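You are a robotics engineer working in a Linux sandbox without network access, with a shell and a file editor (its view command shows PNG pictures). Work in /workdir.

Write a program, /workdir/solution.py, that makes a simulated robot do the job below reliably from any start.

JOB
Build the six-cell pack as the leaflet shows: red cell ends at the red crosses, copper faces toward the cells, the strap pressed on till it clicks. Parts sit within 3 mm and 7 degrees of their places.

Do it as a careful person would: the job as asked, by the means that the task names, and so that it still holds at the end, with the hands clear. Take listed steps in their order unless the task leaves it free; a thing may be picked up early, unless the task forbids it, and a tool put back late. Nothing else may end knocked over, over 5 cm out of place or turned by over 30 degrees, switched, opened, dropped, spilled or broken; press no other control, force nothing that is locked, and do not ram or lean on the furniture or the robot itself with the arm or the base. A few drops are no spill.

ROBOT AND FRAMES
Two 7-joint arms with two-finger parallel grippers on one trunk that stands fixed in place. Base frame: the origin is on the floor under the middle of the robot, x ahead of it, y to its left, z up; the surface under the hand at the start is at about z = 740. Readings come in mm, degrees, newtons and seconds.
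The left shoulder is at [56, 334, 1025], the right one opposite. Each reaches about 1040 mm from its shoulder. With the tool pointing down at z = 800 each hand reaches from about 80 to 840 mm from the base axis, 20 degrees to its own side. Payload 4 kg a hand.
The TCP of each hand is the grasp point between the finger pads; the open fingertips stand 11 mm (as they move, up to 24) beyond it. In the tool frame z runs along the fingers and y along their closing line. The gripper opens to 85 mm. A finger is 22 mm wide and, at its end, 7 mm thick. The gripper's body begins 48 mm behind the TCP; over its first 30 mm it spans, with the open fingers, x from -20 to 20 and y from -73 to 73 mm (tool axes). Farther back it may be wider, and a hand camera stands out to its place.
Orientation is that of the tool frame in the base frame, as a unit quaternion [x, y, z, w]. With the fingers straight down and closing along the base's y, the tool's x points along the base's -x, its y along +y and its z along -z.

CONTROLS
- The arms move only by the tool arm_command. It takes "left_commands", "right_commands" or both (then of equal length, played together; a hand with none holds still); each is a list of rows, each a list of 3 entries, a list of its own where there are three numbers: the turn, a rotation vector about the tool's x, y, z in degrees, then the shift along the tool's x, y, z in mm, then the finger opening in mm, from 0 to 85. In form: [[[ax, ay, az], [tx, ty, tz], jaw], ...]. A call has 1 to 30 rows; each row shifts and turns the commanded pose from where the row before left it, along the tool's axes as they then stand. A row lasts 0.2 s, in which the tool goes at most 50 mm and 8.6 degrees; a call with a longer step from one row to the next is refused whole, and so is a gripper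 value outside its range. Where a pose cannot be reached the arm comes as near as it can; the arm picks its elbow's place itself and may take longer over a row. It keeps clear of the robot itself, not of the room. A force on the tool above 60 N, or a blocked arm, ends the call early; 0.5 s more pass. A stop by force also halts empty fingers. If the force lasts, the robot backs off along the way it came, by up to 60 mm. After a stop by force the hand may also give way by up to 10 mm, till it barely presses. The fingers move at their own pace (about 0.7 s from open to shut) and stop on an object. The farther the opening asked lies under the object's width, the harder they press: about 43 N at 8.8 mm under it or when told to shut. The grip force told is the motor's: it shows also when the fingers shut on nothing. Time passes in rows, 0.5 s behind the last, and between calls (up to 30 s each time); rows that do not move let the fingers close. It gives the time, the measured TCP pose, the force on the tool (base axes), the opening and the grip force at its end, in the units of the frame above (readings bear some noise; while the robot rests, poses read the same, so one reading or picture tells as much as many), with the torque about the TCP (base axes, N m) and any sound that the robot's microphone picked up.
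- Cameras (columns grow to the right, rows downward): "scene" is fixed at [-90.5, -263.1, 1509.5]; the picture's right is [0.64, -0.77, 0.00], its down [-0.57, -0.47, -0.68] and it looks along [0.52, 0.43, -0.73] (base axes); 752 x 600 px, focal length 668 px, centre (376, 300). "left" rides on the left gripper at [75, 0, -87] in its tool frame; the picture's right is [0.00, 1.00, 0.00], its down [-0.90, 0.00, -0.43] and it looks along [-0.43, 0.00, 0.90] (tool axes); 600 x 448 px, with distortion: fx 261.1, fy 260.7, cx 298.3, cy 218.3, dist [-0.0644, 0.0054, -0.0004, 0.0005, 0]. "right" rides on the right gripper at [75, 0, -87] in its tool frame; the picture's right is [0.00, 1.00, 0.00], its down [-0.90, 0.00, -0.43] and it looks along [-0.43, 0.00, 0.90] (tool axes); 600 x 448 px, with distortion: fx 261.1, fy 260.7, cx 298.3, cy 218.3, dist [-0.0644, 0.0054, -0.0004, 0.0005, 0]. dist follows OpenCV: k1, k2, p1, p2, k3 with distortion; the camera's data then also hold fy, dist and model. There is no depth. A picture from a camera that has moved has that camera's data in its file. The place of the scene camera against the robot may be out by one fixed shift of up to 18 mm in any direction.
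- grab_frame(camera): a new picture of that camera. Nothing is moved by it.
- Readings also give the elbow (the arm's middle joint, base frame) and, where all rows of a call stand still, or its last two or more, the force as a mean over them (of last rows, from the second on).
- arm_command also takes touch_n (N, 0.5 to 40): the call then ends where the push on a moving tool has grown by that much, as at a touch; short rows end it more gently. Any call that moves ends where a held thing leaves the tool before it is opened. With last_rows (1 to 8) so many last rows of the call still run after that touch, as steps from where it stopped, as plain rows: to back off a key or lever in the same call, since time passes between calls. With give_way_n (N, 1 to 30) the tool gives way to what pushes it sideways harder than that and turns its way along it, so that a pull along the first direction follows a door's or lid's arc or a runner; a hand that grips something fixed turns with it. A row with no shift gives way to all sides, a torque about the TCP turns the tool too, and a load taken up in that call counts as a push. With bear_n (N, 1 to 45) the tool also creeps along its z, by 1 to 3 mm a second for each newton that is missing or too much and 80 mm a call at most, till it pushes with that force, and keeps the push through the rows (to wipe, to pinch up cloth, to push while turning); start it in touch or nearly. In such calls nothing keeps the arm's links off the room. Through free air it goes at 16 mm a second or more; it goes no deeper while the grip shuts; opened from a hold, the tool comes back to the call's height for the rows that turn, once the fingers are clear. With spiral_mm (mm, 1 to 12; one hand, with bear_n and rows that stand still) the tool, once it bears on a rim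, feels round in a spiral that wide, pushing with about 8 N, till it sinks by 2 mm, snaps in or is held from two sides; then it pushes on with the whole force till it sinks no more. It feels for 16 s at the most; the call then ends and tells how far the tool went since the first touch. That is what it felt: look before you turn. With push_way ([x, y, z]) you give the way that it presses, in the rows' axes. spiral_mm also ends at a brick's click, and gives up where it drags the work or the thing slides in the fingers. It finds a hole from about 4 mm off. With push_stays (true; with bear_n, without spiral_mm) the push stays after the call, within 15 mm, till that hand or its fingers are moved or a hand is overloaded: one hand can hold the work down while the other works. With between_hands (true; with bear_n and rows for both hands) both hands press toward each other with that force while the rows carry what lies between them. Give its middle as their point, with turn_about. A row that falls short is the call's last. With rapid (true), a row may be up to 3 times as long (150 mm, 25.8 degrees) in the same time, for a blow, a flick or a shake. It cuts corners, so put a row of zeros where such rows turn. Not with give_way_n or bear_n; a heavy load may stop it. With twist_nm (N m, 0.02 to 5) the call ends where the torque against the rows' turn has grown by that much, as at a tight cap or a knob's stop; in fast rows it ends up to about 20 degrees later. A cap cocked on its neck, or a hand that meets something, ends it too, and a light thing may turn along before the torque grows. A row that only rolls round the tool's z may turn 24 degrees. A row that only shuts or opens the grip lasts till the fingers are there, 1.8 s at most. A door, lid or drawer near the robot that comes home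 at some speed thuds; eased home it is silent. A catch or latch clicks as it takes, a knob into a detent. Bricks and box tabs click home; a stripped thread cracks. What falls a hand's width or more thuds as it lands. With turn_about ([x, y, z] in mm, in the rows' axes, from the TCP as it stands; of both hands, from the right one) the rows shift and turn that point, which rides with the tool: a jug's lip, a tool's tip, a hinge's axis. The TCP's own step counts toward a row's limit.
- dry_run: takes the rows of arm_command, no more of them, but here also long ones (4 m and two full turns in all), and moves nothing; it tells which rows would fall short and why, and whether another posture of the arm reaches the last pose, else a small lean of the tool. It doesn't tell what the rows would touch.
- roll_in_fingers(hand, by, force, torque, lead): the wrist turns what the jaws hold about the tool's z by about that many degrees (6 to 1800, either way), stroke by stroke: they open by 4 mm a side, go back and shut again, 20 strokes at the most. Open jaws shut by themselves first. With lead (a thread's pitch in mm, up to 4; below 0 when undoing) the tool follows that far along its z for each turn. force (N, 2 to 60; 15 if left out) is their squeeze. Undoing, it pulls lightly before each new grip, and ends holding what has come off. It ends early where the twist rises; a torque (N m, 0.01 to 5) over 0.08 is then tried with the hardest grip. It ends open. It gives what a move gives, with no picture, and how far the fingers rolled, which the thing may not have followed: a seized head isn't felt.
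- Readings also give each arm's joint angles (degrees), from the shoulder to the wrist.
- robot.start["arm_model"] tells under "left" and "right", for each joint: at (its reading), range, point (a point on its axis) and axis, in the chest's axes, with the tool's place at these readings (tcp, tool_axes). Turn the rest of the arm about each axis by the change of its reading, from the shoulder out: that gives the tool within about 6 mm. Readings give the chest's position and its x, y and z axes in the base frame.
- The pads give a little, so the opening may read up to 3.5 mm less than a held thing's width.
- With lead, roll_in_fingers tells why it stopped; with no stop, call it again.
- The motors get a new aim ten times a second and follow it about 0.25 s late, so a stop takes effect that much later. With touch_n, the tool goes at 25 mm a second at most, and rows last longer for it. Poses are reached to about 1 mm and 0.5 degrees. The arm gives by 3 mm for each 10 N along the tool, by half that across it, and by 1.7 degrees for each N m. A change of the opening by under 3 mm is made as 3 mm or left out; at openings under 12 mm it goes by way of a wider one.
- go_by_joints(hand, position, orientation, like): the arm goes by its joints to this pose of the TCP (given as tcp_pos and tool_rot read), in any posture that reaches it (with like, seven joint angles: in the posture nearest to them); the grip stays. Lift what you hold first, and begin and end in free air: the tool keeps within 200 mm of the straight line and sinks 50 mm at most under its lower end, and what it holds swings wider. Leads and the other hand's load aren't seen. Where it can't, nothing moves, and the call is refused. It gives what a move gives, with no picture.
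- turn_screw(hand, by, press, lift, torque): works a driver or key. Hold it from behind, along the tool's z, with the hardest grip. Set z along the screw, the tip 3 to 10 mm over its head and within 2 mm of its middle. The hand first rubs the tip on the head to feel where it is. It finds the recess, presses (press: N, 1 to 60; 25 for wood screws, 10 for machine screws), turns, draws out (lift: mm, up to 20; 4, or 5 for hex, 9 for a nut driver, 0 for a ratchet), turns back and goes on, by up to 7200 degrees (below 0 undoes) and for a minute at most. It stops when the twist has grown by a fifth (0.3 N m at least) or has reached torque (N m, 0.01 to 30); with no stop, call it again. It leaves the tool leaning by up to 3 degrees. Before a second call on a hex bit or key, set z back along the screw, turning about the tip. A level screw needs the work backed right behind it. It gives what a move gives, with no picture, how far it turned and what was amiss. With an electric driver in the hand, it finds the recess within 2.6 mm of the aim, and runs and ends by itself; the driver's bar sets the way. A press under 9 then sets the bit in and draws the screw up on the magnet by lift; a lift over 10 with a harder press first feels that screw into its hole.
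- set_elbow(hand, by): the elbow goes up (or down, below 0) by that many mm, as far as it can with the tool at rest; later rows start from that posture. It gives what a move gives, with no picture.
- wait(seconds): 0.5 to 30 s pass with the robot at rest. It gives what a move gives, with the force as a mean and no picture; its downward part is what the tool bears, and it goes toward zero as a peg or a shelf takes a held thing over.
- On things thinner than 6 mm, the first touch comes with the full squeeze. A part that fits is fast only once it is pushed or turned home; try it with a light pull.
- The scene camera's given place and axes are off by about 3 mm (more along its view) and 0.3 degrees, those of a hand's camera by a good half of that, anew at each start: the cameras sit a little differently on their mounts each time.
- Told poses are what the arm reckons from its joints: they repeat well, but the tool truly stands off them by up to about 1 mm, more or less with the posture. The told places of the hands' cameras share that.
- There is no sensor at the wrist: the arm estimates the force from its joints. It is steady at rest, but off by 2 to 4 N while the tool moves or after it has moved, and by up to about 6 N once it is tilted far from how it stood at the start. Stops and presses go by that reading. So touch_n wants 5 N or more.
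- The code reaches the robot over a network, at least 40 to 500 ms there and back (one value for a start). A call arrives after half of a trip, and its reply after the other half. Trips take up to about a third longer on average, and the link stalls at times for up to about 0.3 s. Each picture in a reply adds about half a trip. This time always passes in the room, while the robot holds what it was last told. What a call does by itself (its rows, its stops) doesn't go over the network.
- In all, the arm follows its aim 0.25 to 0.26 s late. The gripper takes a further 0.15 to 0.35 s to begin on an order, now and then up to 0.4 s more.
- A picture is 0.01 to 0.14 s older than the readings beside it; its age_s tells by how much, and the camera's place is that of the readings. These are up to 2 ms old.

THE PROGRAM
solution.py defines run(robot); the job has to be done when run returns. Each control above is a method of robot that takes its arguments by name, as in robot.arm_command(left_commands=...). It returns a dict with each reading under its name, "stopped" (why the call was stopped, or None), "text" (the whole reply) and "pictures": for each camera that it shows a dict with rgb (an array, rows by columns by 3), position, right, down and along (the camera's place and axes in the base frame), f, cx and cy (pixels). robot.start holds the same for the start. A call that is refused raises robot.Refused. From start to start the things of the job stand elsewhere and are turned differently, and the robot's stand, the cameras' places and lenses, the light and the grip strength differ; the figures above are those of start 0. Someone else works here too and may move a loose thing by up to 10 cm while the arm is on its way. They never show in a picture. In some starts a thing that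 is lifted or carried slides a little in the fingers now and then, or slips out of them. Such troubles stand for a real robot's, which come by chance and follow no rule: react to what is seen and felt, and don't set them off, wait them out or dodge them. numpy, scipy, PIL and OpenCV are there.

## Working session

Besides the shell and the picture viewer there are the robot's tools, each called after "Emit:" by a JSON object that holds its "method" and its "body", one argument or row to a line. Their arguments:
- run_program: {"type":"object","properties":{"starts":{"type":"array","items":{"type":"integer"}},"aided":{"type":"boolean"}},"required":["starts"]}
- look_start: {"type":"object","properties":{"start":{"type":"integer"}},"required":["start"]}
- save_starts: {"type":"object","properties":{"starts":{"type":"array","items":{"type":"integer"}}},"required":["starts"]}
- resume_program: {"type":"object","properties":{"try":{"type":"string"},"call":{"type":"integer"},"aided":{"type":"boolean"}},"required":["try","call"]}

Start 0 reads:
clock: 0.0
left_tcp_pos: [513.2, 360.9, 1067.8]
left_tool_rot: [0.0, 1.0, 0.001, 0.0]
left_force: [0.0, 0.0, 0.0]
left_wrist_torque: [0.0, 0.0, 0.0]
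left_gripper_width: 85.1
left_grip_force: 0.1
left_joint angles: [-43.5, 38.7, -77.8, 76.5, 37.9, 93.0, 151.4]
left_elbow: [240.0, 515.1, 1357.0]
right_tcp_pos: [452.8, -80.0, 1076.9]
right_tool_rot: [0.0, 1.0, 0.0, 0.0]
right_force: [0.0, 0.0, 0.0]
right_wrist_torque: [0.0, 0.0, 0.0]
right_gripper_width: 85.1
right_grip_force: 0.1
right_joint angles: [19.6, 22.7, -20.1, 73.7, 7.7, 84.9, 141.1]
right_elbow: [212.9, -282.1, 1413.9]
chest position: [0.1, 0.0, 1024.8]
chest axes: [[1.0, 0.0, 0.0], [0.0, 1.0, 0.0], [0.0, 0.0, 1.0]]
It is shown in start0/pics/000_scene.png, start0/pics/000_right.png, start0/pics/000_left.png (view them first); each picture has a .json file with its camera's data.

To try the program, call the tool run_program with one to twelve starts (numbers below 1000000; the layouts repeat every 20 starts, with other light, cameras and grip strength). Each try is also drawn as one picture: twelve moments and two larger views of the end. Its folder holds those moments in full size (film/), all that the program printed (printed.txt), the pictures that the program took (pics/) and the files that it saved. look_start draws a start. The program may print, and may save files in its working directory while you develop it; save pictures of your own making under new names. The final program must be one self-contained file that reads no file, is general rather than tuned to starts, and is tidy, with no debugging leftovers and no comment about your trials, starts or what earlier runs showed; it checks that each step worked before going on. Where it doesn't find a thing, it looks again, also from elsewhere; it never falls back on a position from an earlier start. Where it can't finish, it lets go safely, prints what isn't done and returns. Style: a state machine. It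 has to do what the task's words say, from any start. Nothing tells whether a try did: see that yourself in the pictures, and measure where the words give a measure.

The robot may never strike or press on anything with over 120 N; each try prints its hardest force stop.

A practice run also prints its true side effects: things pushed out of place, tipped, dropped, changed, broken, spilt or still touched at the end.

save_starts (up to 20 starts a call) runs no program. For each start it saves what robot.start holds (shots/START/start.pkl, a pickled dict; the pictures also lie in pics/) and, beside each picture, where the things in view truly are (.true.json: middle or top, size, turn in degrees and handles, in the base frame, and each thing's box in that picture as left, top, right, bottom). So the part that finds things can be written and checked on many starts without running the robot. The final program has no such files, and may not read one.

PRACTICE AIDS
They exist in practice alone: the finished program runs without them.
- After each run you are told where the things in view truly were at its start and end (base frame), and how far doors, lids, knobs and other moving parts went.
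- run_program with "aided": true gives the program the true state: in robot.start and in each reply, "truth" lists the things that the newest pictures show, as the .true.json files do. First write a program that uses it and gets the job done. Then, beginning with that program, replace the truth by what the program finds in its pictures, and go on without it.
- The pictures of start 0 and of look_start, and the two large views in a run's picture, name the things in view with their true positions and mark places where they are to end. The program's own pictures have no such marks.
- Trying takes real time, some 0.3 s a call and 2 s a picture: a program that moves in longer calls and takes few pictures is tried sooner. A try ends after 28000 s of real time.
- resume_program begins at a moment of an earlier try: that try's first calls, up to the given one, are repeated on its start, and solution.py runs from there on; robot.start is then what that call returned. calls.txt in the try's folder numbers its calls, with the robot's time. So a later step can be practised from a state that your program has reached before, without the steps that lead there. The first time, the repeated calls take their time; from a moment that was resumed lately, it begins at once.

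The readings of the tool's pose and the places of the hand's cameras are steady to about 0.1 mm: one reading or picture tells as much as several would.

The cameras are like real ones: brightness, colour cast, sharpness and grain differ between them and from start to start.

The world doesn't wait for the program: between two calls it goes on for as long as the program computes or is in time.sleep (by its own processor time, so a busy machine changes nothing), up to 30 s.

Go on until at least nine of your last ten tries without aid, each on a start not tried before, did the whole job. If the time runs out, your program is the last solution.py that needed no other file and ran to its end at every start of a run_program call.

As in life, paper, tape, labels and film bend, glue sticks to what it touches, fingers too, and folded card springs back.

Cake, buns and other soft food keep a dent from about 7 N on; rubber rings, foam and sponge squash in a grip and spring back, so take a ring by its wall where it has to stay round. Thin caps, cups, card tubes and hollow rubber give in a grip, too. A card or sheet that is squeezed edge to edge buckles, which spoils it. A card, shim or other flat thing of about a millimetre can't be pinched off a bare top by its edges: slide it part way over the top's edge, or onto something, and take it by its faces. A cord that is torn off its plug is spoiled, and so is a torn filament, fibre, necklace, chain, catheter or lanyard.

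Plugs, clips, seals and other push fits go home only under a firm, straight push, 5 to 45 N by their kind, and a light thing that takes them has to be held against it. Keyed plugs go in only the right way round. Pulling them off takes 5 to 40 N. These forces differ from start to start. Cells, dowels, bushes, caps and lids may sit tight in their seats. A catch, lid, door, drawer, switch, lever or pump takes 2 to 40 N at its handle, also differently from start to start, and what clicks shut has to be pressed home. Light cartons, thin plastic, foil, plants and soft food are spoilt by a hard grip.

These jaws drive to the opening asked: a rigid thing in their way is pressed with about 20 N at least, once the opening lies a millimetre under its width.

```bash
cd /workdir; ls -laR . | head -50; cat start0/pics/*.json; nproc; free -g; python3 -V; python3 -c "import cv2, scipy, numpy; print(cv2.__version__, scipy.__version__, numpy.__version__)"
```

```text
.:
total 16
drwxr-xr-x  4 agent agent 4096 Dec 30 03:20 .
drwxr-xr-x 22 root  root  4096 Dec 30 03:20 ..
drwxr-xr-x  2 agent agent 4096 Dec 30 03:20 pics
drwxr-xr-x  3 agent agent 4096 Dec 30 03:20 start0

./pics:
total 8
drwxr-xr-x 2 agent agent 4096 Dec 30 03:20 .
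drwxr-xr-x 4 agent agent 4096 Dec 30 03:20 ..

./start0:
total 12
drwxr-xr-x 3 agent agent 4096 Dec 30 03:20 .
drwxr-xr-x 4 agent agent 4096 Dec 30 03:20 ..
drwxr-xr-x 2 agent agent 4096 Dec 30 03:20 pics

./start0/pics:
total 1468
drwxr-xr-x 2 agent agent   4096 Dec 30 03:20 .
drwxr-xr-x 3 agent agent   4096 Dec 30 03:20 ..
-rw-r--r-- 1 agent agent    271 Jan  1  1970 000_left.json
-rw-r--r-- 1 agent agent 396316 Jan  1  1970 000_left.png
-rw-r--r-- 1 agent agent    270 Jan  1  1970 000_right.json
-rw-r--r-- 1 agent agent 377149 Jan  1  1970 000_right.png
-rw-r--r-- 1 agent agent    195 Jan  1  1970 000_scene.json
-rw-r--r-- 1 agent agent 703998 Jan  1  1970 000_scene.png
{"position": [437.5, 359.4, 1155.2], "right": [0.0002, 1.0, 0.001], "down": [0.9027, -0.0006, 0.4304], "along": [0.4304, 0.0008, -0.9027], "f": 261.1, "cx": 298.3, "cy": 218.3, "fy": 260.7, "dist": [-0.0644, 0.0054, -0.0004, 0.0005, 0], "model": "radial", "age_s": 0.019}{"position": [377.6, -80.3, 1164.5], "right": [-0.0, 1.0, -0.001], "down": [0.9032, 0.0004, 0.4293], "along": [0.4293, -0.0009, -0.9032], "f": 261.1, "cx": 298.3, "cy": 218.3, "fy": 260.7, "dist": [-0.0644, 0.0054, -0.0004, 0.0005, 0], "model": "radial", "age_s": 0.028}{"position": [-90.5, -263.1, 1509.5], "right": [0.636, -0.7717, 0.0], "down": [-0.566, -0.4665, -0.6798], "along": [0.5245, 0.4324, -0.7334], "f": 667.7, "cx": 376.0, "cy": 300.0, "age_s": 0.054}2
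               total        used        free      shared  buff/cache   available
Mem:               3           0           3           0           0           3
Swap:              0           0           0
Python 3.13.15
4.12.0 1.16.1 2.3.5
```

View /workdir/start0/pics/000_scene.png

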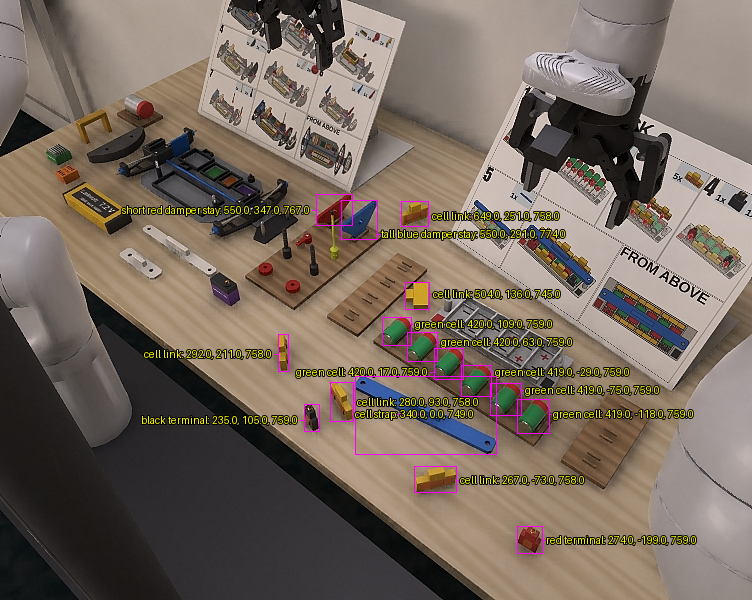

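View /workdir/start0/pics/000_right.png

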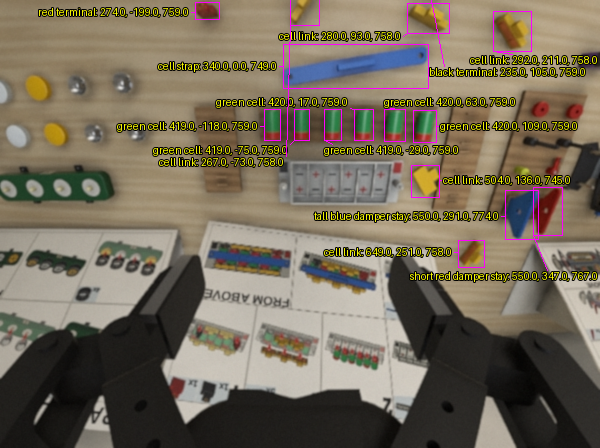

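View /workdir/start0/pics/000_left.png

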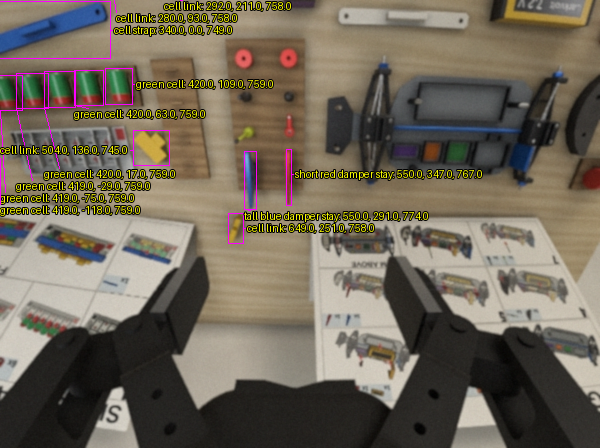

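Emit:
{"method": "save_starts", "body": {
  "starts": [0,1,2,3,4,5,6,7,8,9,10,11,12,13,14,15,16,17,18,19]
}}

```text
shots/0: start.pkl, pics/000_scene.true.json, pics/000_right.true.json, pics/000_left.true.json
shots/1: start.pkl, pics/000_scene.true.json, pics/000_right.true.json, pics/000_left.true.json
shots/2: start.pkl, pics/000_scene.true.json, pics/000_right.true.json, pics/000_left.true.json
shots/3: start.pkl, pics/000_scene.true.json, pics/000_right.true.json, pics/000_left.true.json
shots/4: start.pkl, pics/000_scene.true.json, pics/000_right.true.json, pics/000_left.true.json
shots/5: start.pkl, pics/000_scene.true.json, pics/000_right.true.json, pics/000_left.true.json
shots/6: start.pkl, pics/000_scene.true.json, pics/000_right.true.json, pics/000_left.true.json
shots/7: start.pkl, pics/000_scene.true.json, pics/000_right.true.json, pics/000_left.true.json
shots/8: start.pkl, pics/000_scene.true.json, pics/000_right.true.json, pics/000_left.true.json
shots/9: start.pkl, pics/000_scene.true.json, pics/000_right.true.json, pics/000_left.true.json
shots/10: start.pkl, pics/000_scene.true.json, pics/000_right.true.json, pics/000_left.true.json
shots/11: start.pkl, pics/000_scene.true.json, pics/000_right.true.json, pics/000_left.true.json
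shots/12: start.pkl, pics/000_scene.true.json, pics/000_right.true.json, pics/000_left.true.json
shots/13: start.pkl, pics/000_scene.true.json, pics/000_right.true.json, pics/000_left.true.json
shots/14: start.pkl, pics/000_scene.true.json, pics/000_right.true.json, pics/000_left.true.json
shots/15: start.pkl, pics/000_scene.true.json, pics/000_right.true.json, pics/000_left.true.json
shots/16: start.pkl, pics/000_scene.true.json, pics/000_right.true.json, pics/000_left.true.json
shots/17: start.pkl, pics/000_scene.true.json, pics/000_right.true.json, pics/000_left.true.json
shots/18: start.pkl, pics/000_scene.true.json, pics/000_right.true.json, pics/000_left.true.json
shots/19: start.pkl, pics/000_scene.true.json, pics/000_right.true.json, pics/000_left.true.json
```

```bash
cd /workdir; ls shots/0 shots/0/pics; cat shots/0/pics/000_scene.true.json; echo; python3 -c "
import pickle
s=pickle.load(open('shots/0/start.pkl','rb'))
for k,v in s.items():
    if k=='pictures':
        for c,p in v.items(): print(c,{a:(b if a!='rgb' else b.shape) for a,b in p.items()})
    else: print(k,v)
"
```

```text
shots/0:
pics
start.pkl

shots/0/pics:
000_left.json
000_left.png
000_left.true.json
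000_right.json
000_right.png
000_right.true.json
000_scene.json
000_scene.png
000_scene.true.json
{"time_s": 0.0, "things": [{"name": "green cell", "centre": [420.0, 109.0, 759.0], "size": [23.0, 43.0, 23.0], "yaw": -90.0, "tilt": 10, "foot_top_z": [746.0, 773.0], "box": [382, 317, 411, 345]}, {"name": "green cell", "centre": [420.0, 63.0, 759.0], "size": [23.0, 43.0, 23.0], "yaw": -90.0, "tilt": 10, "foot_top_z": [746.0, 773.0], "box": [407, 332, 437, 361]}, {"name": "green cell", "centre": [420.0, 17.0, 759.0], "size": [23.0, 43.0, 23.0], "yaw": -90.0, "tilt": 10, "foot_top_z": [746.0, 773.0], "box": [434, 348, 463, 379]}, {"name": "green cell", "centre": [419.0, -29.0, 759.0], "size": [23.0, 43.0, 23.0], "yaw": -90.0, "tilt": 10, "foot_top_z": [746.0, 773.0], "box": [461, 365, 491, 396]}, {"name": "green cell", "centre": [419.0, -75.0, 759.0], "size": [23.0, 43.0, 23.0], "yaw": -90.0, "tilt": 10, "foot_top_z": [746.0, 773.0], "box": [490, 383, 521, 415]}, {"name": "green cell", "centre": [419.0, -118.0, 759.0], "size": [23.0, 43.0, 23.0], "yaw": -90.0, "tilt": 10, "foot_top_z": [746.0, 773.0], "box": [517, 399, 549, 433]}, {"name": "cell link", "centre": [292.0, 211.0, 758.0], "size": [50.0, 11.0, 36.0], "yaw": -134.0, "tilt": 0, "foot_top_z": [740.0, 776.0], "box": [278, 334, 288, 371]}, {"name": "cell link", "centre": [504.0, 136.0, 745.0], "size": [50.0, 11.0, 36.0], "yaw": 37.0, "tilt": 95, "foot_top_z": [738.0, 753.0], "box": [405, 282, 429, 309]}, {"name": "cell link", "centre": [280.0, 93.0, 758.0], "size": [50.0, 11.0, 36.0], "yaw": 68.0, "tilt": 0, "foot_top_z": [740.0, 776.0], "box": [330, 382, 353, 421]}, {"name": "cell link", "centre": [649.0, 251.0, 758.0], "size": [50.0, 11.0, 36.0], "yaw": 158.0, "tilt": 0, "foot_top_z": [740.0, 776.0], "box": [401, 201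, 428, 226]}, {"name": "cell link", "centre": [267.0, -73.0, 758.0], "size": [50.0, 11.0, 36.0], "yaw": 144.0, "tilt": 0, "foot_top_z": [740.0, 776.0], "box": [414, 466, 456, 492]}, {"name": "red terminal", "centre": [274.0, -199.0, 759.0], "size": [23.0, 11.0, 38.0], "yaw": 94.0, "tilt": 0, "foot_top_z": [740.0, 778.0], "box": [517, 526, 542, 553]}, {"name": "black terminal", "centre": [235.0, 105.0, 759.0], "size": [23.0, 11.0, 38.0], "yaw": 70.0, "tilt": 0, "foot_top_z": [740.0, 778.0], "box": [304, 404, 319, 431]}, {"name": "cell strap", "centre": [340.0, 0.0, 749.0], "size": [204.0, 22.0, 19.0], "yaw": -81.0, "tilt": 0, "foot_top_z": [740.0, 759.0], "box": [355, 376, 496, 454]}, {"name": "tall blue damper stay", "centre": [550.0, 291.0, 774.0], "size": [5.0, 84.0, 52.0], "yaw": -90.0, "tilt": 0, "foot_top_z": [748.0, 800.0], "box": [341, 200, 377, 239]}, {"name": "short red damper stay", "centre": [550.0, 347.0, 767.0], "size": [5.0, 84.0, 38.0], "yaw": -90.0, "tilt": 0, "foot_top_z": [748.0, 786.0], "box": [316, 194, 352, 225]}]}
stopped None
text clock: 0.0
left_tcp_pos: [513.2, 360.9, 1067.8]
left_tool_rot: [0.0, 1.0, 0.001, 0.0]
left_force: [0.0, 0.0, 0.0]
left_wrist_torque: [0.0, 0.0, 0.0]
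left_gripper_width: 85.1
left_grip_force: 0.1
left_joint angles: [-43.5, 38.7, -77.8, 76.5, 37.9, 93.0, 151.4]
left_elbow: [240.0, 515.1, 1357.0]
right_tcp_pos: [452.8, -80.0, 1076.9]
right_tool_rot: [0.0, 1.0, 0.0, 0.0]
right_force: [0.0, 0.0, 0.0]
right_wrist_torque: [0.0, 0.0, 0.0]
right_gripper_width: 85.1
right_grip_force: 0.1
right_joint angles: [19.6, 22.7, -20.1, 73.7, 7.7, 84.9, 141.1]
right_elbow: [212.9, -282.1, 1413.9]
chest position: [0.1, 0.0, 1024.8]
chest axes: [[1.0, 0.0, 0.0], [0.0, 1.0, 0.0], [0.0, 0.0, 1.0]]
clock 0.0
left_tcp_pos [513.2, 360.9, 1067.8]
left_tool_rot [0.0, 1.0, 0.001, 0.0]
left_force [0.0, 0.0, 0.0]
left_wrist_torque [0.0, 0.0, 0.0]
left_gripper_width 85.1
left_grip_force 0.1
left_joint angles [-43.5, 38.7, -77.8, 76.5, 37.9, 93.0, 151.4]
left_elbow [240.0, 515.1, 1357.0]
right_tcp_pos [452.8, -80.0, 1076.9]
right_tool_rot [0.0, 1.0, 0.0, 0.0]
right_force [0.0, 0.0, 0.0]
right_wrist_torque [0.0, 0.0, 0.0]
right_gripper_width 85.1
right_grip_force 0.1
right_joint angles [19.6, 22.7, -20.1, 73.7, 7.7, 84.9, 141.1]
right_elbow [212.9, -282.1, 1413.9]
chest position [0.1, 0.0, 1024.8]
chest axes [[1.0, 0.0, 0.0], [0.0, 1.0, 0.0], [0.0, 0.0, 1.0]]
scene {'position': array([ -90.5, -263.1, 1509.5]), 'right': array([ 0.636 , -0.7717,  0.    ]), 'down': array([-0.566 , -0.4665, -0.6798]), 'along': array([ 0.5245,  0.4324, -0.7334]), 'f': 667.7, 'cx': 376.0, 'cy': 300.0, 'age_s': 0.054, 'rgb': (600, 752, 3)}
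right {'position': array([ 377.6,  -80.3, 1164.5]), 'right': array([-0.   ,  1.   , -0.001]), 'down': array([9.032e-01, 4.000e-04, 4.293e-01]), 'along': array([ 4.293e-01, -9.000e-04, -9.032e-01]), 'f': 261.1, 'cx': 298.3, 'cy': 218.3, 'fy': 260.7, 'dist': array([-0.0644,  0.0054, -0.0004,  0.0005,  0.    ]), 'model': 'radial', 'age_s': 0.028, 'rgb': (448, 600, 3)}
left {'position': array([ 437.5,  359.4, 1155.2]), 'right': array([2.e-04, 1.e+00, 1.e-03]), 'down': array([ 9.027e-01, -6.000e-04,  4.304e-01]), 'along': array([ 4.304e-01,  8.000e-04, -9.027e-01]), 'f': 261.1, 'cx': 298.3, 'cy': 218.3, 'fy': 260.7, 'dist': array([-0.0644,  0.0054, -0.0004,  0.0005,  0.    ]), 'model': 'radial', 'age_s': 0.019, 'rgb': (448, 600, 3)}
arm_model {'left': {'at': [-43.5, 38.74, -77.79, 76.54, 37.87, 93.03, 151.35], 'range': [[-175.0, 175.0], [-126.0, 126.0], [-175.0, 175.0], [2.0, 145.0], [-175.0, 175.0], [-117.0, 117.0], [-175.0, 175.0]], 'point': [[60.0, 330.0, -128.4], [56.3, 333.9, 0.0], [147.4, 429.1, 164.1], [240.3, 515.4, 332.1], [420.4, 411.3, 347.0], [513.1, 360.4, 352.6], [513.2, 360.5, 185.2]], 'axis': [[0.0, 0.0, -1.0], [-0.6883, 0.7254, 0.0], [0.4539, 0.4307, 0.78], [0.4075, 0.6782, -0.6116], [0.8763, -0.4788, 0.0529], [0.4794, 0.8776, 0.0017], [0.0008, 0.0015, -1.0]], 'slides': [False, False, False, False, False, False, False], 'tcp': [513.3, 360.8, 43.1], 'tool_axes': [[-1.0, -0.0001, -0.0008], [-0.0001, 1.0, 0.0015], [0.0008, 0.0015, -1.0]]}, 'right': {'at': [19.57, 22.73, -20.09, 73.67, 7.68, 84.91, 141.1], 'range': [[-175.0, 175.0], [-126.0, 126.0], [-175.0, 175.0], [2.0, 145.0], [-175.0, 175.0], [-117.0, 117.0], [-175.0, 175.0]], 'point': [[60.0, -330.0, -128.4], [61.8, -335.1, 0.0], [140.5, -313.8, 194.0], [213.2, -281.6, 388.9], [370.9, -146.3, 371.2], [452.9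, -79.9, 361.8], [452.7, -79.8, 194.4]], 'axis': [[0.0, 0.0, 1.0], [-0.335, 0.9422, 0.0], [-0.3641, -0.1295, -0.9223], [-0.6132, 0.7787, 0.1327], [-0.7751, -0.6255, 0.0889], [-0.6281, 0.7782, -0.0004], [0.0, 0.0005, 1.0]], 'slides': [False, False, False, False, False, False, False], 'tcp': [452.7, -79.9, 52.3], 'tool_axes': [[-1.0, -0.0002, 0.0], [-0.0002, 1.0, -0.0005], [0.0, -0.0005, -1.0]]}}
```

Emit:
{"method": "look_start", "body": {
  "start": 1
}}

```text
clock: 0.0
left_tcp_pos: [475.3, 264.1, 1081.7]
left_tool_rot: [0.0, 1.0, 0.0, 0.001]
left_force: [0.0, 0.0, 0.0]
left_wrist_torque: [0.0, 0.0, 0.0]
left_gripper_width: 85.1
left_grip_force: 0.0
left_joint angles: [-27.7, 23.1, -55.3, 81.2, 19.0, 85.4, 153.0]
left_elbow: [197.9, 412.0, 1414.0]
right_tcp_pos: [452.5, -80.5, 1079.3]
right_tool_rot: [0.0, 1.0, 0.0, 0.002]
right_force: [0.0, 0.0, 0.0]
right_wrist_torque: [0.0, 0.0, 0.0]
right_gripper_width: 85.1
right_grip_force: 0.0
right_joint angles: [20.1, 22.4, -19.2, 73.6, 7.4, 85.1, 141.4]
right_elbow: [211.0, -281.0, 1415.0]
chest position: [0.0, -0.0, 1024.8]
chest axes: [[1.0, 0.0, 0.0], [0.0, 1.0, 0.0], [0.0, 0.0, 1.0]]
pictures: runs/002_start1/pics/000_scene.png, runs/002_start1/pics/000_right.png, runs/002_start1/pics/000_left.png
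```

```bash
cd /workdir; mkdir -p w; python3 -c "
import json,glob,pickle
for s in range(20):
    seen={}
    for c in ['scene','right','left']:
        for t in json.load(open(f'shots/{s}/pics/000_{c}.true.json'))['things']:
            seen[(t['name'],tuple(t['centre']))]=t
    st=pickle.load(open(f'shots/{s}/start.pkl','rb'))
    print('==',s,st['left_tcp_pos'],st['right_tcp_pos'],st['pictures']['scene']['position'])
    cells=[t for t in seen.values() if t['name']=='green cell']
    print('  cells',[(t['centre'],t['yaw'],t['tilt']) for t in cells][::5],len(cells))
    for k,t in seen.items():
        if t['name']!='green cell': print('  ',t['name'],t['centre'],t['yaw'],t['tilt'],t['foot_top_z'], {a:b for a,b in t.items() if a not in ('name','centre','yaw','tilt','foot_top_z','box','size')} or '')
" | head -150
python3 -c "
import cv2,numpy as np
ims=[cv2.imread(f'/workdir/shots/{s}/pics/000_scene.png') for s in range(20)]
print([i.shape for i in ims])
for k in range(5):
    cv2.imwrite(f'/workdir/w/scenes{k}.png',np.vstack([np.hstack(ims[4*k:4*k+2]),np.hstack(ims[4*k+2:4*k+4])]))
"
```

```text
== 0 [513.2, 360.9, 1067.8] [452.8, -80.0, 1076.9] [ -90.5 -263.1 1509.5]
  cells [([420.0, 109.0, 759.0], -90.0, 10), ([419.0, -118.0, 759.0], -90.0, 10)] 6
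   cell link [292.0, 211.0, 758.0] -134.0 0 [740.0, 776.0] 
   cell link [504.0, 136.0, 745.0] 37.0 95 [738.0, 753.0] 
   cell link [280.0, 93.0, 758.0] 68.0 0 [740.0, 776.0] 
   cell link [649.0, 251.0, 758.0] 158.0 0 [740.0, 776.0] 
   cell link [267.0, -73.0, 758.0] 144.0 0 [740.0, 776.0] 
   red terminal [274.0, -199.0, 759.0] 94.0 0 [740.0, 778.0] 
   black terminal [235.0, 105.0, 759.0] 70.0 0 [740.0, 778.0] 
   cell strap [340.0, 0.0, 749.0] -81.0 0 [740.0, 759.0] 
   tall blue damper stay [550.0, 291.0, 774.0] -90.0 0 [748.0, 800.0] 
   short red damper stay [550.0, 347.0, 767.0] -90.0 0 [748.0, 786.0] 
== 1 [475.3, 264.1, 1081.7] [452.5, -80.5, 1079.3] [  31.6  365.4 1576.8]
  cells [([384.0, 116.0, 759.0], -90.0, 10), ([383.0, -111.0, 759.0], -90.0, 10)] 6
   cell link [334.0, 221.0, 758.0] -66.0 0 [740.0, 776.0] 
   cell link [295.0, 148.0, 758.0] -148.0 0 [740.0, 776.0] 
   cell link [508.0, 214.0, 766.0] 47.0 0 [748.0, 784.0] 
   cell link [495.0, 158.0, 766.0] 171.0 0 [748.0, 784.0] 
   cell link [341.0, -231.0, 758.0] -50.0 0 [740.0, 776.0] 
   red terminal [505.0, -242.0, 759.0] 4.0 0 [740.0, 778.0] 
   black terminal [584.0, -102.0, 759.0] -20.0 0 [740.0, 778.0] 
   cell strap [325.0, -10.0, 749.0] -90.0 0 [740.0, 759.0] 
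   aerial tube [486.0, 289.0, 797.0] -90.0 0 [748.0, 846.0] 
   tall blue damper stay [550.0, 291.0, 774.0] -90.0 0 [748.0, 800.0] 
== 2 [470.4, 272.9, 1076.3] [523.7, -144.7, 987.8] [ 180.1 -655.  1378.2]
  cells [([401.0, 93.0, 759.0], -92.0, 10), ([393.0, -133.0, 759.0], -92.0, 10)] 6
   cell link [293.0, 175.0, 758.0] -9.0 0 [740.0, 776.0] 
   cell link [479.0, 135.0, 758.0] -175.0 0 [740.0, 776.0] 
   cell link [369.0, 209.0, 758.0] -82.0 0 [740.0, 776.0] 
   cell link [569.0, 123.0, 745.0] -145.0 96 [738.0, 753.0] 
   cell link [488.0, -277.0, 758.0] -33.0 0 [740.0, 776.0] 
   red terminal [575.0, -38.0, 759.0] 31.0 0 [740.0, 778.0] 
   black terminal [251.0, -6.0, 759.0] -38.0 0 [740.0, 778.0] 
   cell strap [326.0, -22.0, 749.0] 94.0 0 [740.0, 759.0] 
   terminal board [462.0, -205.0, 746.0] -90.0 0 [740.0, 752.0] 
   cell cradle [512.0, -10.0, 759.0] -90.0 0 [740.0, 778.0] 
== 3 [419.7, 188.1, 1076.8] [561.7, -279.1, 979.8] [ 244.1 -721.5 1372.1]
  cells [([421.0, -7.0, 759.0], -88.0, 10), ([428.0, -233.0, 759.0], -88.0, 10)] 6
   cell link [377.0, 121.0, 766.0] -78.0 0 [748.0, 784.0] 
   cell link [469.0, 43.0, 758.0] -178.0 0 [740.0, 776.0] 
   cell link [483.0, 91.0, 766.0] -92.0 0 [748.0, 784.0] 
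   cell link [590.0, 77.0, 745.0] -101.0 96 [738.0, 753.0] 
   cell link [601.0, -203.0, 758.0] 117.0 0 [740.0, 776.0] 
   red terminal [305.0, 49.0, 759.0] -157.0 0 [740.0, 778.0] 
   black terminal [351.0, -18.0, 759.0] 65.0 0 [740.0, 778.0] 
   cell strap [290.0, -117.0, 749.0] 90.0 0 [740.0, 759.0] 
   terminal board [462.0, -305.0, 746.0] -90.0 0 [740.0, 752.0] 
   leaflet [739.0, -153.0, 873.0] -88.0 0 [740.0, 1005.0] 
== 4 [545.9, 396.3, 975.7] [456.7, -54.7, 981.6] [ 162.8 -608.7 1353.4]
  cells [([412.0, 156.0, 759.0], -91.0, 10), ([408.0, -70.0, 759.0], -91.0, 10)] 6
   cell link [327.0, 264.0, 766.0] -144.0 0 [748.0, 784.0] 
   cell link [424.0, 272.0, 766.0] 176.0 0 [748.0, 784.0] 
   cell link [488.0, 167.0, 758.0] 175.0 0 [740.0, 776.0] 
   cell link [555.0, 244.0, 758.0] -20.0 0 [740.0, 776.0] 
   cell link [519.0, -239.0, 758.0] 165.0 0 [740.0, 776.0] 
   red terminal [374.0, -236.0, 759.0] 45.0 0 [740.0, 778.0] 
   black terminal [282.0, -137.0, 759.0] 175.0 0 [740.0, 778.0] 
   cell strap [290.0, 30.0, 749.0] -102.0 0 [740.0, 759.0] 
   tall blue damper stay [550.0, 341.0, 774.0] -90.0 0 [748.0, 800.0] 
   short red damper stay [550.0, 397.0, 767.0] -90.0 0 [748.0, 786.0] 
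== 5 [497.7, 435.2, 1077.4] [532.0, -109.5, 1015.5] [  29.3 -261.3 1485.8]
  cells [([528.0, 216.0, 759.0], -92.0, 10), ([521.0, -10.0, 759.0], -92.0, 10)] 6
   cell link [359.0, 218.0, 758.0] -71.0 0 [740.0, 776.0] 
   cell link [461.0, 276.0, 762.0] 175.0 11 [740.0, 784.0] 
   cell link [660.0, 226.0, 758.0] 175.0 0 [740.0, 776.0] 
   cell link [431.0, 175.0, 758.0] 115.0 0 [740.0, 776.0] 
   cell link [528.0, -109.0, 766.0] 147.0 0 [748.0, 784.0] 
   red terminal [653.0, -79.0, 759.0] -33.0 0 [740.0, 778.0] 
   black terminal [675.0, 73.0, 759.0] 90.0 0 [740.0, 778.0] 
   cell strap [381.0, 28.0, 749.0] 78.0 0 [740.0, 759.0] 
   terminal board [502.0, -117.0, 746.0] -123.0 0 [740.0, 752.0] 
   reflector [528.0, -230.0, 746.0] -90.0 0 [740.0, 753.0] 
== 6 [515.3, 254.8, 977.3] [450.9, -89.3, 1052.8] [  92.8  378.9 1507.7]
  cells [([529.0, 151.0, 759.0], -91.0, 10), ([526.0, -76.0, 759.0], -91.0, 10)] 6
   cell link [446.0, 182.0, 758.0] 119.0 0 [740.0, 776.0] 
   cell link [401.0, 68.0, 758.0] 72.0 0 [740.0, 776.0] 
   cell link [358.0, 198.0, 758.0] -73.0 0 [740.0, 776.0] 
   cell link [588.0, 213.0, 747.0] 129.0 99 [736.0, 758.0] 
   cell link [391.0, -45.0, 758.0] 66.0 0 [740.0, 776.0] 
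   red terminal [669.0, -226.0, 759.0] -126.0 0 [740.0, 778.0] 
   black terminal [656.0, -197.0, 745.0] -57.0 96 [737.0, 753.0] 
   cell strap [460.0, 31.0, 749.0] -96.0 0 [740.0, 759.0] 
   body post [538.0, 339.0, 778.0] -90.0 0 [748.0, 808.0] 
   aerial tube [586.0, 339.0, 797.0] -90.0 0 [748.0, 846.0] 
== 7 [527.6, 304.9, 976.9] [519.3, -159.5, 985.0] [ 281.2 -690.  1304.7]
  cells [([454.0, 142.0, 759.0], -84.0, 10), ([477.0, -83.0, 759.0], -84.0, 10)] 6
   cell link [454.0, 181.0, 750.0] -2.0 76 [740.0, 760.0] 
   cell link [377.0, 118.0, 758.0] -5.0 0 [740.0, 776.0] 
   cell link [505.0, 272.0, 763.0] -102.0 13 [740.0, 786.0] 
   cell link [412.0, 251.0, 766.0] -122.0 0 [748.0, 784.0] 
   cell link [592.0, -223.0, 745.0] -173.0 96 [738.0, 753.0] 
   red terminal [603.0, -277.0, 759.0] -142.0 0 [740.0, 778.0] 
   black terminal [462.0, -231.0, 759.0] 171.0 0 [740.0, 778.0] 
   cell strap [333.0, -92.0, 749.0] 83.0 0 [740.0, 759.0] 
   aerial tube [536.0, 339.0, 797.0] -90.0 0 [748.0, 846.0] 
   tall blue damper stay [600.0, 341.0, 774.0] -90.0 0 [748.0, 800.0] 
== 8 [508.2, 367.1, 1022.2] [536.4, -86.2, 1015.6] [   6.9 -324.7 1430.5]
  cells [([442.0, 166.0, 759.0], -88.0, 10), ([451.0, -60.0, 759.0], -88.0, 10)] 6
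   cell link [441.0, 291.0, 749.0] -138.0 98 [738.0, 760.0] 
   cell link [363.0, 244.0, 758.0] 149.0 0 [740.0, 776.0] 
   cell link [312.0, 124.0, 758.0] 160.0 0 [740.0, 776.0] 
   cell link [503.0, 150.0, 758.0] 93.0 0 [740.0, 776.0] 
   cell link [607.0, -138.0, 758.0] -81.0 0 [740.0, 776.0] 
   red terminal [319.0, 53.0, 759.0] 154.0 0 [740.0, 778.0] 
   black terminal [356.0, -104.0, 759.0] 142.0 0 [740.0, 778.0] 
   cell strap [370.0, 36.0, 749.0] -89.0 0 [740.0, 759.0] 
   aerial tube [536.0, 339.0, 797.0] -90.0 0 [748.0, 846.0] 
   body post [488.0, 339.0, 778.0] -90.0 0 [748.0, 808.0] 
== 9 [473.5, 267.5, 1049.3] [527.6, -130.5, 998.0] [  75.  -181.4 1710.3]
  cells [([383.0, 105.0, 759.0], -88.0, 10), ([391.0, -122.0, 759.0], -88.0, 10)] 6
   cell link [286.0, 139.0, 758.0] 109.0 0 [740.0, 776.0] 
   cell link [435.0, 207.0, 766.0] 96.0 0 [748.0, 784.0] 
   cell link [263.0, 64.0, 758.0] -22.0 0 [740.0, 776.0] 
   cell link [672.0, 257.0, 758.0] 77.0 0 [740.0, 776.0] 
   cell link [310.0, -231.0, 758.0] 46.0 0 [740.0, 776.0] 
   red terminal [373.0, -190.0, 759.0] 15.0 0 [740.0, 778.0] 
   black terminal [564.0, -219.0, 759.0] 110.0 0 [740.0, 778.0] 
   cell strap [325.0, -10.0, 749.0] -90.0 0 [740.0, 759.0] 
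   terminal board [462.0, -205.0, 746.0] -90.0 0 [740.0, 752.0] 
   aerial tube [486.0, 289.0, 797.0] -90.0 0 [748.0, 846.0] 
== 10 [507.9, 191.9, 980.5] [488.5, -238.5, 1002.1] [  15.1  279.3 1556.9]
  cells [([442.0, 50.0, 759.0], -92.0, 10), ([433.0, -176.0, 759.0], -92.0, 10)] 6
   cell link [297.0, -197.0, 758.0] 179.0 0 [740.0, 776.0] 
   cell link [313.0, -60.0, 758.0] -106.0 0 [740.0, 776.0] 
   cell link [453.0, 156.0, 766.0] -169.0 0 [748.0, 784.0] 
   cell link [572.0, 176.0, 747.0] -54.0 99 [736.0, 758.0] 
   cell link [326.0, -237.0, 758.0] -31.0 0 [740.0, 776.0] 
   red terminal [489.0, -327.0, 759.0] 109.0 0 [740.0, 778.0] 
   black terminal [561.0, -193.0, 759.0] 115.0 0 [740.0, 778.0] 
   cell strap [368.0, -35.0, 749.0] -89.0 0 [740.0, 759.0] 
   aerial tube [536.0, 239.0, 797.0] -90.0 0 [748.0, 846.0] 
   body post [488.0, 239.0, 778.0] -90.0 0 [748.0, 808.0] 
== 11 [486.9, 318.6, 1060.3] [520.6, -153.5, 1018.6] [  27.6  395.5 1545.8]
  cells [([393.0, 56.0, 759.0], -84.0, 10), ([418.0, -168.0, 759.0], -84.0, 10)] 6
   cell link [377.0, 110.0, 764.0] -24.0 15 [740.0, 787.0] 
   cell link [439.0, 151.0, 766.0] 9.0 0 [748.0, 784.0] 
   cell link [323.0, 140.0, 758.0] -64.0 0 [740.0, 776.0] 
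   cell link [661.0, 202.0, 758.0] 91.0 0 [740.0, 776.0] 
   cell link [544.0, -352.0, 758.0] -107.0 0 [740.0, 776.0] 
   red terminal [305.0, -302.0, 759.0] -8.0 0 [740.0, 778.0] 
   black terminal [278.0, 23.0, 759.0] 49.0 0 [740.0, 778.0] 
   cell strap [308.0, -132.0, 749.0] -96.0 0 [740.0, 759.0] 
   leaflet [688.0, -73.0, 873.0] -87.0 0 [740.0, 1005.0] 
   cell cradle [512.0, -60.0, 759.0] -90.0 0 [740.0, 778.0] 
== 12 [530.6, 283.7, 985.3] [428.0, -167.8, 1077.6] [ 211.  -684.7 1317.2]
  cells [([440.0, 46.0, 759.0], -88.0, 10), ([449.0, -181.0, 759.0], -88.0, 10)] 6
   cell link [371.0, 158.0, 758.0] -177.0 0 [740.0, 776.0] 
   cell link [518.0, 80.0, 758.0] 14.0 0 [740.0, 776.0] 
   cell link [447.0, 194.0, 750.0] -152.0 76 [740.0, 760.0] 
   cell link [631.0, 128.0, 758.0] 93.0 0 [740.0, 776.0] 
[(600, 752, 3), (600, 752, 3), (600, 752, 3), (600, 752, 3), (600, 752, 3), (600, 752, 3), (600, 752, 3), (600, 752, 3), (600, 752, 3), (600, 752, 3), (600, 752, 3), (600, 752, 3), (600, 752, 3), (600, 752, 3), (600, 752, 3), (600, 752, 3), (600, 752, 3), (600, 752, 3), (600, 752, 3), (600, 752, 3)]
```

View /workdir/w/scenes0.png

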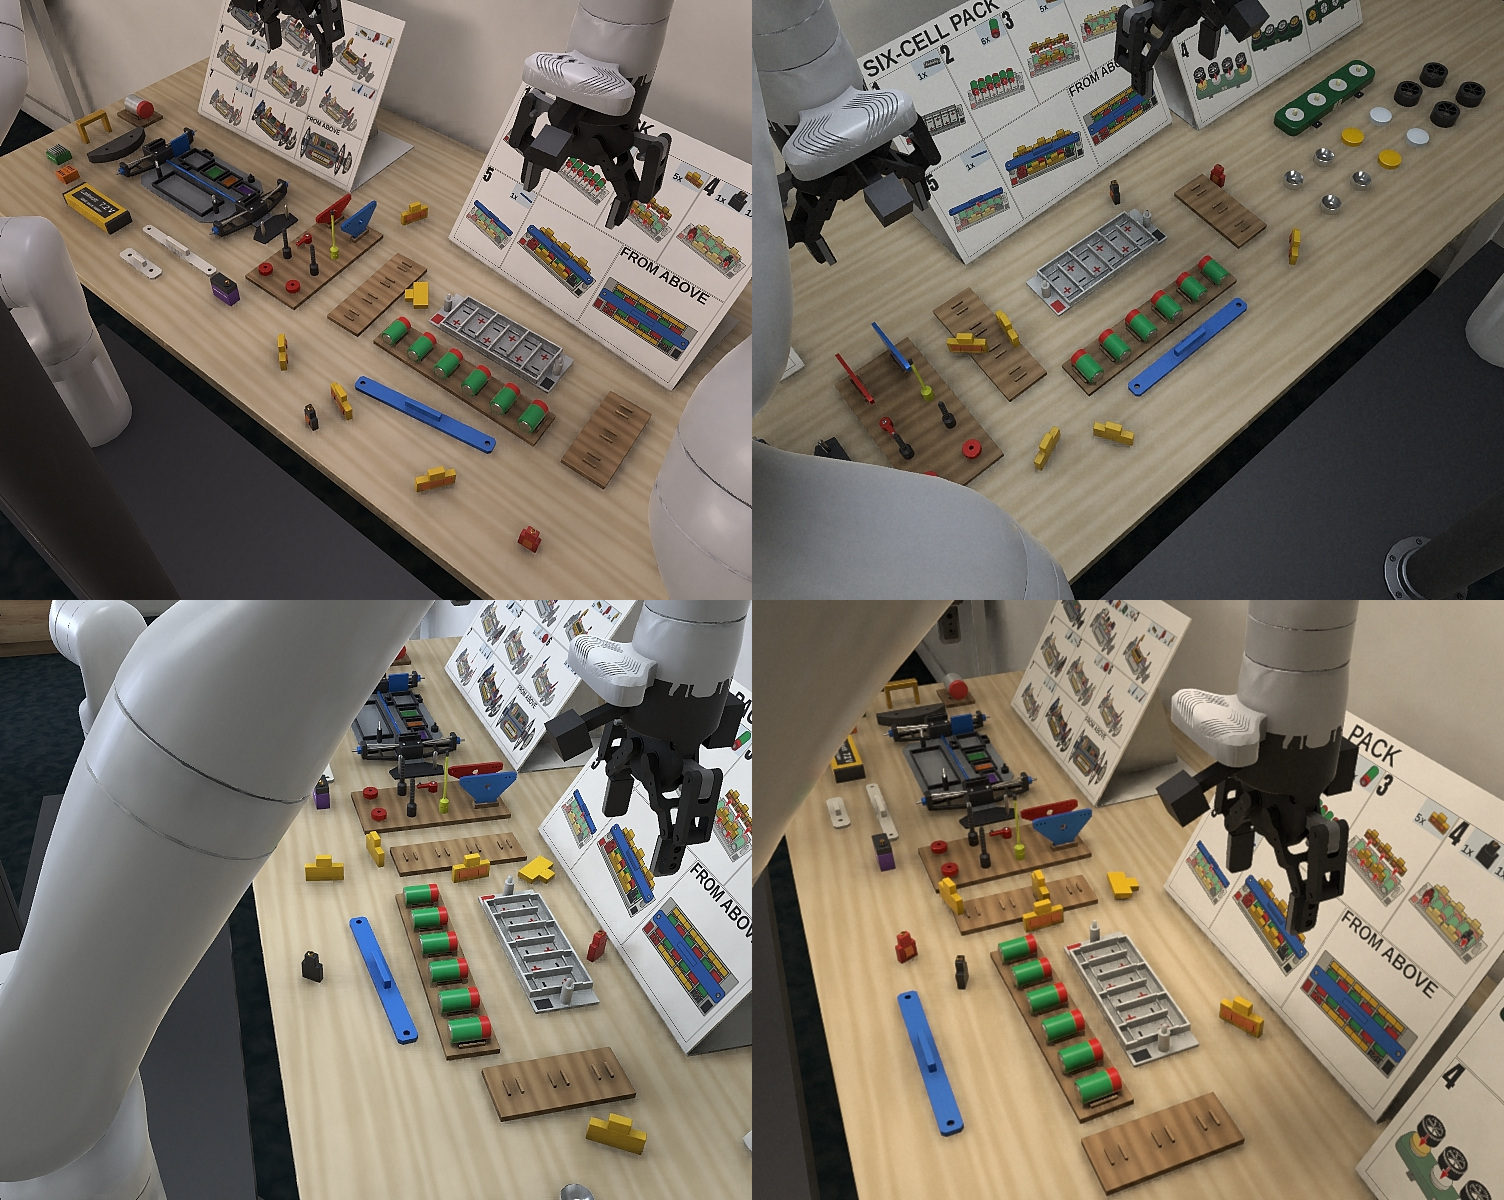

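```bash
cd /workdir; python3 -c "
import json,glob,pickle
oth={}
for s in range(20):
    seen={}
    for c in ['scene','right','left']:
        for t in json.load(open(f'shots/{s}/pics/000_{c}.true.json'))['things']:
            seen[(t['name'],tuple(t['centre']))]=t
    st=pickle.load(open(f'shots/{s}/start.pkl','rb'))
    for t in seen.values(): oth.setdefault(t['name'],t)
    if s<12: continue
    print('==',s,st['left_tcp_pos'],st['right_tcp_pos'],st['pictures']['scene']['position'])
    cells=[t for t in seen.values() if t['name']=='green cell']
    print('  cells',[(t['centre'],t['yaw'],t['tilt']) for t in cells][::5],len(cells))
    for k,t in seen.items():
        if t['name'] in ('cell link','red terminal','black terminal','cell strap','cell cradle','leaflet'): print('  ',t['name'],t['centre'],t['yaw'],t['tilt'],t['foot_top_z'])
for k,t in oth.items(): print(k,t['size'])
"
```

```text
== 12 [530.6, 283.7, 985.3] [428.0, -167.8, 1077.6] [ 211.  -684.7 1317.2]
  cells [([440.0, 46.0, 759.0], -88.0, 10), ([449.0, -181.0, 759.0], -88.0, 10)] 6
   cell link [371.0, 158.0, 758.0] -177.0 0 [740.0, 776.0]
   cell link [518.0, 80.0, 758.0] 14.0 0 [740.0, 776.0]
   cell link [447.0, 194.0, 750.0] -152.0 76 [740.0, 760.0]
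   cell link [631.0, 128.0, 758.0] 93.0 0 [740.0, 776.0]
   cell link [318.0, -276.0, 758.0] 173.0 0 [740.0, 776.0]
   red terminal [501.0, 14.0, 759.0] 100.0 0 [740.0, 778.0]
   black terminal [304.0, -156.0, 759.0] 116.0 0 [740.0, 778.0]
   cell strap [355.0, 6.0, 749.0] 85.0 0 [740.0, 759.0]
== 13 [539.7, 318.9, 988.8] [502.4, -208.4, 1058.0] [  43.4  429.7 1506.1]
  cells [([397.0, 99.0, 759.0], -92.0, 10), ([387.0, -127.0, 759.0], -92.0, 10)] 6
   cell link [465.0, 134.0, 758.0] 152.0 0 [740.0, 776.0]
   cell link [327.0, 192.0, 758.0] 68.0 0 [740.0, 776.0]
   cell link [623.0, 235.0, 758.0] 166.0 0 [740.0, 776.0]
   cell link [543.0, 128.0, 747.0] 132.0 98 [736.0, 758.0]
   cell link [329.0, -243.0, 758.0] -122.0 0 [740.0, 776.0]
   red terminal [537.0, -296.0, 759.0] -148.0 0 [740.0, 778.0]
   black terminal [264.0, -168.0, 759.0] 95.0 0 [740.0, 778.0]
   cell strap [263.0, 5.0, 749.0] -97.0 0 [740.0, 759.0]
== 14 [480.1, 256.2, 1030.3] [519.7, -157.5, 1008.3] [  86.1 -370.9 1566.4]
  cells [([455.0, 153.0, 759.0], -90.0, 10), ([455.0, -73.0, 759.0], -90.0, 10)] 6
   cell link [304.0, 60.0, 758.0] 21.0 0 [740.0, 776.0]
   cell link [458.0, 219.0, 758.0] -115.0 0 [740.0, 776.0]
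   cell link [654.0, 265.0, 766.0] 71.0 0 [748.0, 784.0]
   cell link [508.0, 205.0, 758.0] -91.0 0 [740.0, 776.0]
   cell link [322.0, -151.0, 758.0] 169.0 0 [740.0, 776.0]
   red terminal [377.0, -130.0, 759.0] -45.0 0 [740.0, 778.0]
   black terminal [452.0, -165.0, 767.0] 27.0 0 [748.0, 786.0]
   cell strap [383.0, 62.0, 749.0] -98.0 0 [740.0, 759.0]
== 15 [526.0, 136.7, 1005.6] [410.6, -205.9, 1080.0] [ -87.3  324.2 1492.8]
  cells [([405.0, 53.0, 759.0], -90.0, 10), ([405.0, -173.0, 759.0], -90.0, 10)] 6
   cell link [332.0, -115.0, 758.0] -17.0 0 [740.0, 776.0]
   cell link [476.0, 66.0, 758.0] 174.0 0 [740.0, 776.0]
   cell link [249.0, -46.0, 758.0] -76.0 0 [740.0, 776.0]
   cell link [540.0, 191.0, 758.0] -173.0 0 [740.0, 776.0]
   cell link [572.0, -328.0, 758.0] 105.0 0 [740.0, 776.0]
   red terminal [334.0, -172.0, 759.0] 15.0 0 [740.0, 778.0]
   black terminal [489.0, -196.0, 759.0] -23.0 0 [740.0, 778.0]
   cell strap [269.0, -198.0, 749.0] -86.0 0 [740.0, 759.0]
== 16 [450.4, 379.0, 1039.4] [458.0, -41.0, 1000.3] [   2.9 1389.4 1663.2]
  cells [([453.0, 157.0, 759.0], -84.0, 10), ([478.0, -68.0, 759.0], -84.0, 10)] 6
   cell link [583.0, 281.0, 758.0] 178.0 0 [740.0, 776.0]
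   cell link [496.0, 284.0, 747.0] -42.0 99 [736.0, 758.0]
   cell link [300.0, 142.0, 758.0] 110.0 0 [740.0, 776.0]
   cell link [392.0, 196.0, 758.0] 71.0 0 [740.0, 776.0]
   cell link [372.0, -183.0, 758.0] 171.0 0 [740.0, 776.0]
   red terminal [584.0, -202.0, 759.0] 59.0 0 [740.0, 778.0]
   black terminal [320.0, 34.0, 759.0] -74.0 0 [740.0, 778.0]
   cell strap [390.0, -21.0, 749.0] -90.0 0 [740.0, 759.0]
== 17 [437.1, 141.7, 1047.4] [476.6, -261.3, 1052.5] [ 296.7  542.7 1470.3]
  cells [([459.0, 55.0, 759.0], -92.0, 10), ([451.0, -171.0, 759.0], -92.0, 10)] 6
   cell link [311.0, -42.0, 758.0] 86.0 0 [740.0, 776.0]
   cell link [295.0, 113.0, 758.0] 114.0 0 [740.0, 776.0]
   cell link [379.0, 71.0, 758.0] 165.0 0 [740.0, 776.0]
   cell link [635.0, 75.0, 758.0] 73.0 0 [740.0, 776.0]
   cell link [651.0, -311.0, 746.0] -79.0 90 [740.0, 751.0]
   red terminal [516.0, 77.0, 759.0] -98.0 0 [740.0, 778.0]
   black terminal [639.0, -101.0, 759.0] -3.0 0 [740.0, 778.0]
   cell strap [379.0, -100.0, 749.0] -89.0 0 [740.0, 759.0]
== 18 [421.8, 184.0, 1068.5] [520.2, -157.0, 982.3] [ 152.5   -6.4 1689.1]
  cells [([394.0, 95.0, 759.0], -87.0, 10), ([407.0, -131.0, 759.0], -87.0, 10)] 6
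   cell link [372.0, 232.0, 758.0] 179.0 0 [740.0, 776.0]
   cell link [495.0, 130.0, 758.0] -117.0 0 [740.0, 776.0]
   cell link [349.0, 196.0, 745.0] 66.0 96 [738.0, 753.0]
   cell link [558.0, 144.0, 764.0] 82.0 15 [740.0, 788.0]
   cell link [532.0, -317.0, 758.0] -160.0 0 [740.0, 776.0]
   red terminal [238.0, -50.0, 759.0] -170.0 0 [740.0, 778.0]
   black terminal [482.0, -273.0, 759.0] -14.0 0 [740.0, 778.0]
   cell strap [279.0, 86.0, 749.0] -62.0 0 [740.0, 759.0]
   cell cradle [512.0, -10.0, 759.0] -90.0 0 [740.0, 778.0]
== 19 [485.3, 245.0, 1024.1] [502.1, -205.9, 977.0] [ 302.6  899.8 1659.4]
  cells [([455.0, 53.0, 759.0], -90.0, 10), ([455.0, -173.0, 759.0], -90.0, 10)] 6
   cell link [317.0, 68.0, 758.0] -107.0 0 [740.0, 776.0]
   cell link [406.0, 148.0, 746.0] -57.0 90 [740.0, 751.0]
   cell link [360.0, 218.0, 758.0] 177.0 0 [740.0, 776.0]
   cell link [532.0, 76.0, 758.0] -35.0 0 [740.0, 776.0]
   cell link [361.0, -310.0, 758.0] -77.0 0 [740.0, 776.0]
   red terminal [673.0, -303.0, 759.0] -159.0 0 [740.0, 778.0]
   black terminal [310.0, -110.0, 759.0] 88.0 0 [740.0, 778.0]
   cell strap [379.0, -46.0, 749.0] 96.0 0 [740.0, 759.0]
green cell [23.0, 43.0, 23.0]
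cell link [50.0, 11.0, 36.0]
red terminal [23.0, 11.0, 38.0]
black terminal [23.0, 11.0, 38.0]
cell strap [204.0, 22.0, 19.0]
tall blue damper stay [5.0, 84.0, 52.0]
short red damper stay [5.0, 84.0, 38.0]
aerial tube [13.0, 13.0, 98.0]
terminal board [60.0, 136.0, 12.0]
cell cradle [204.0, 74.0, 38.0]
leaflet [420.0, 193.0, 265.0]
reflector [30.0, 30.0, 13.0]
body post [14.0, 14.0, 60.0]
cell board [268.0, 56.0, 12.0]
```

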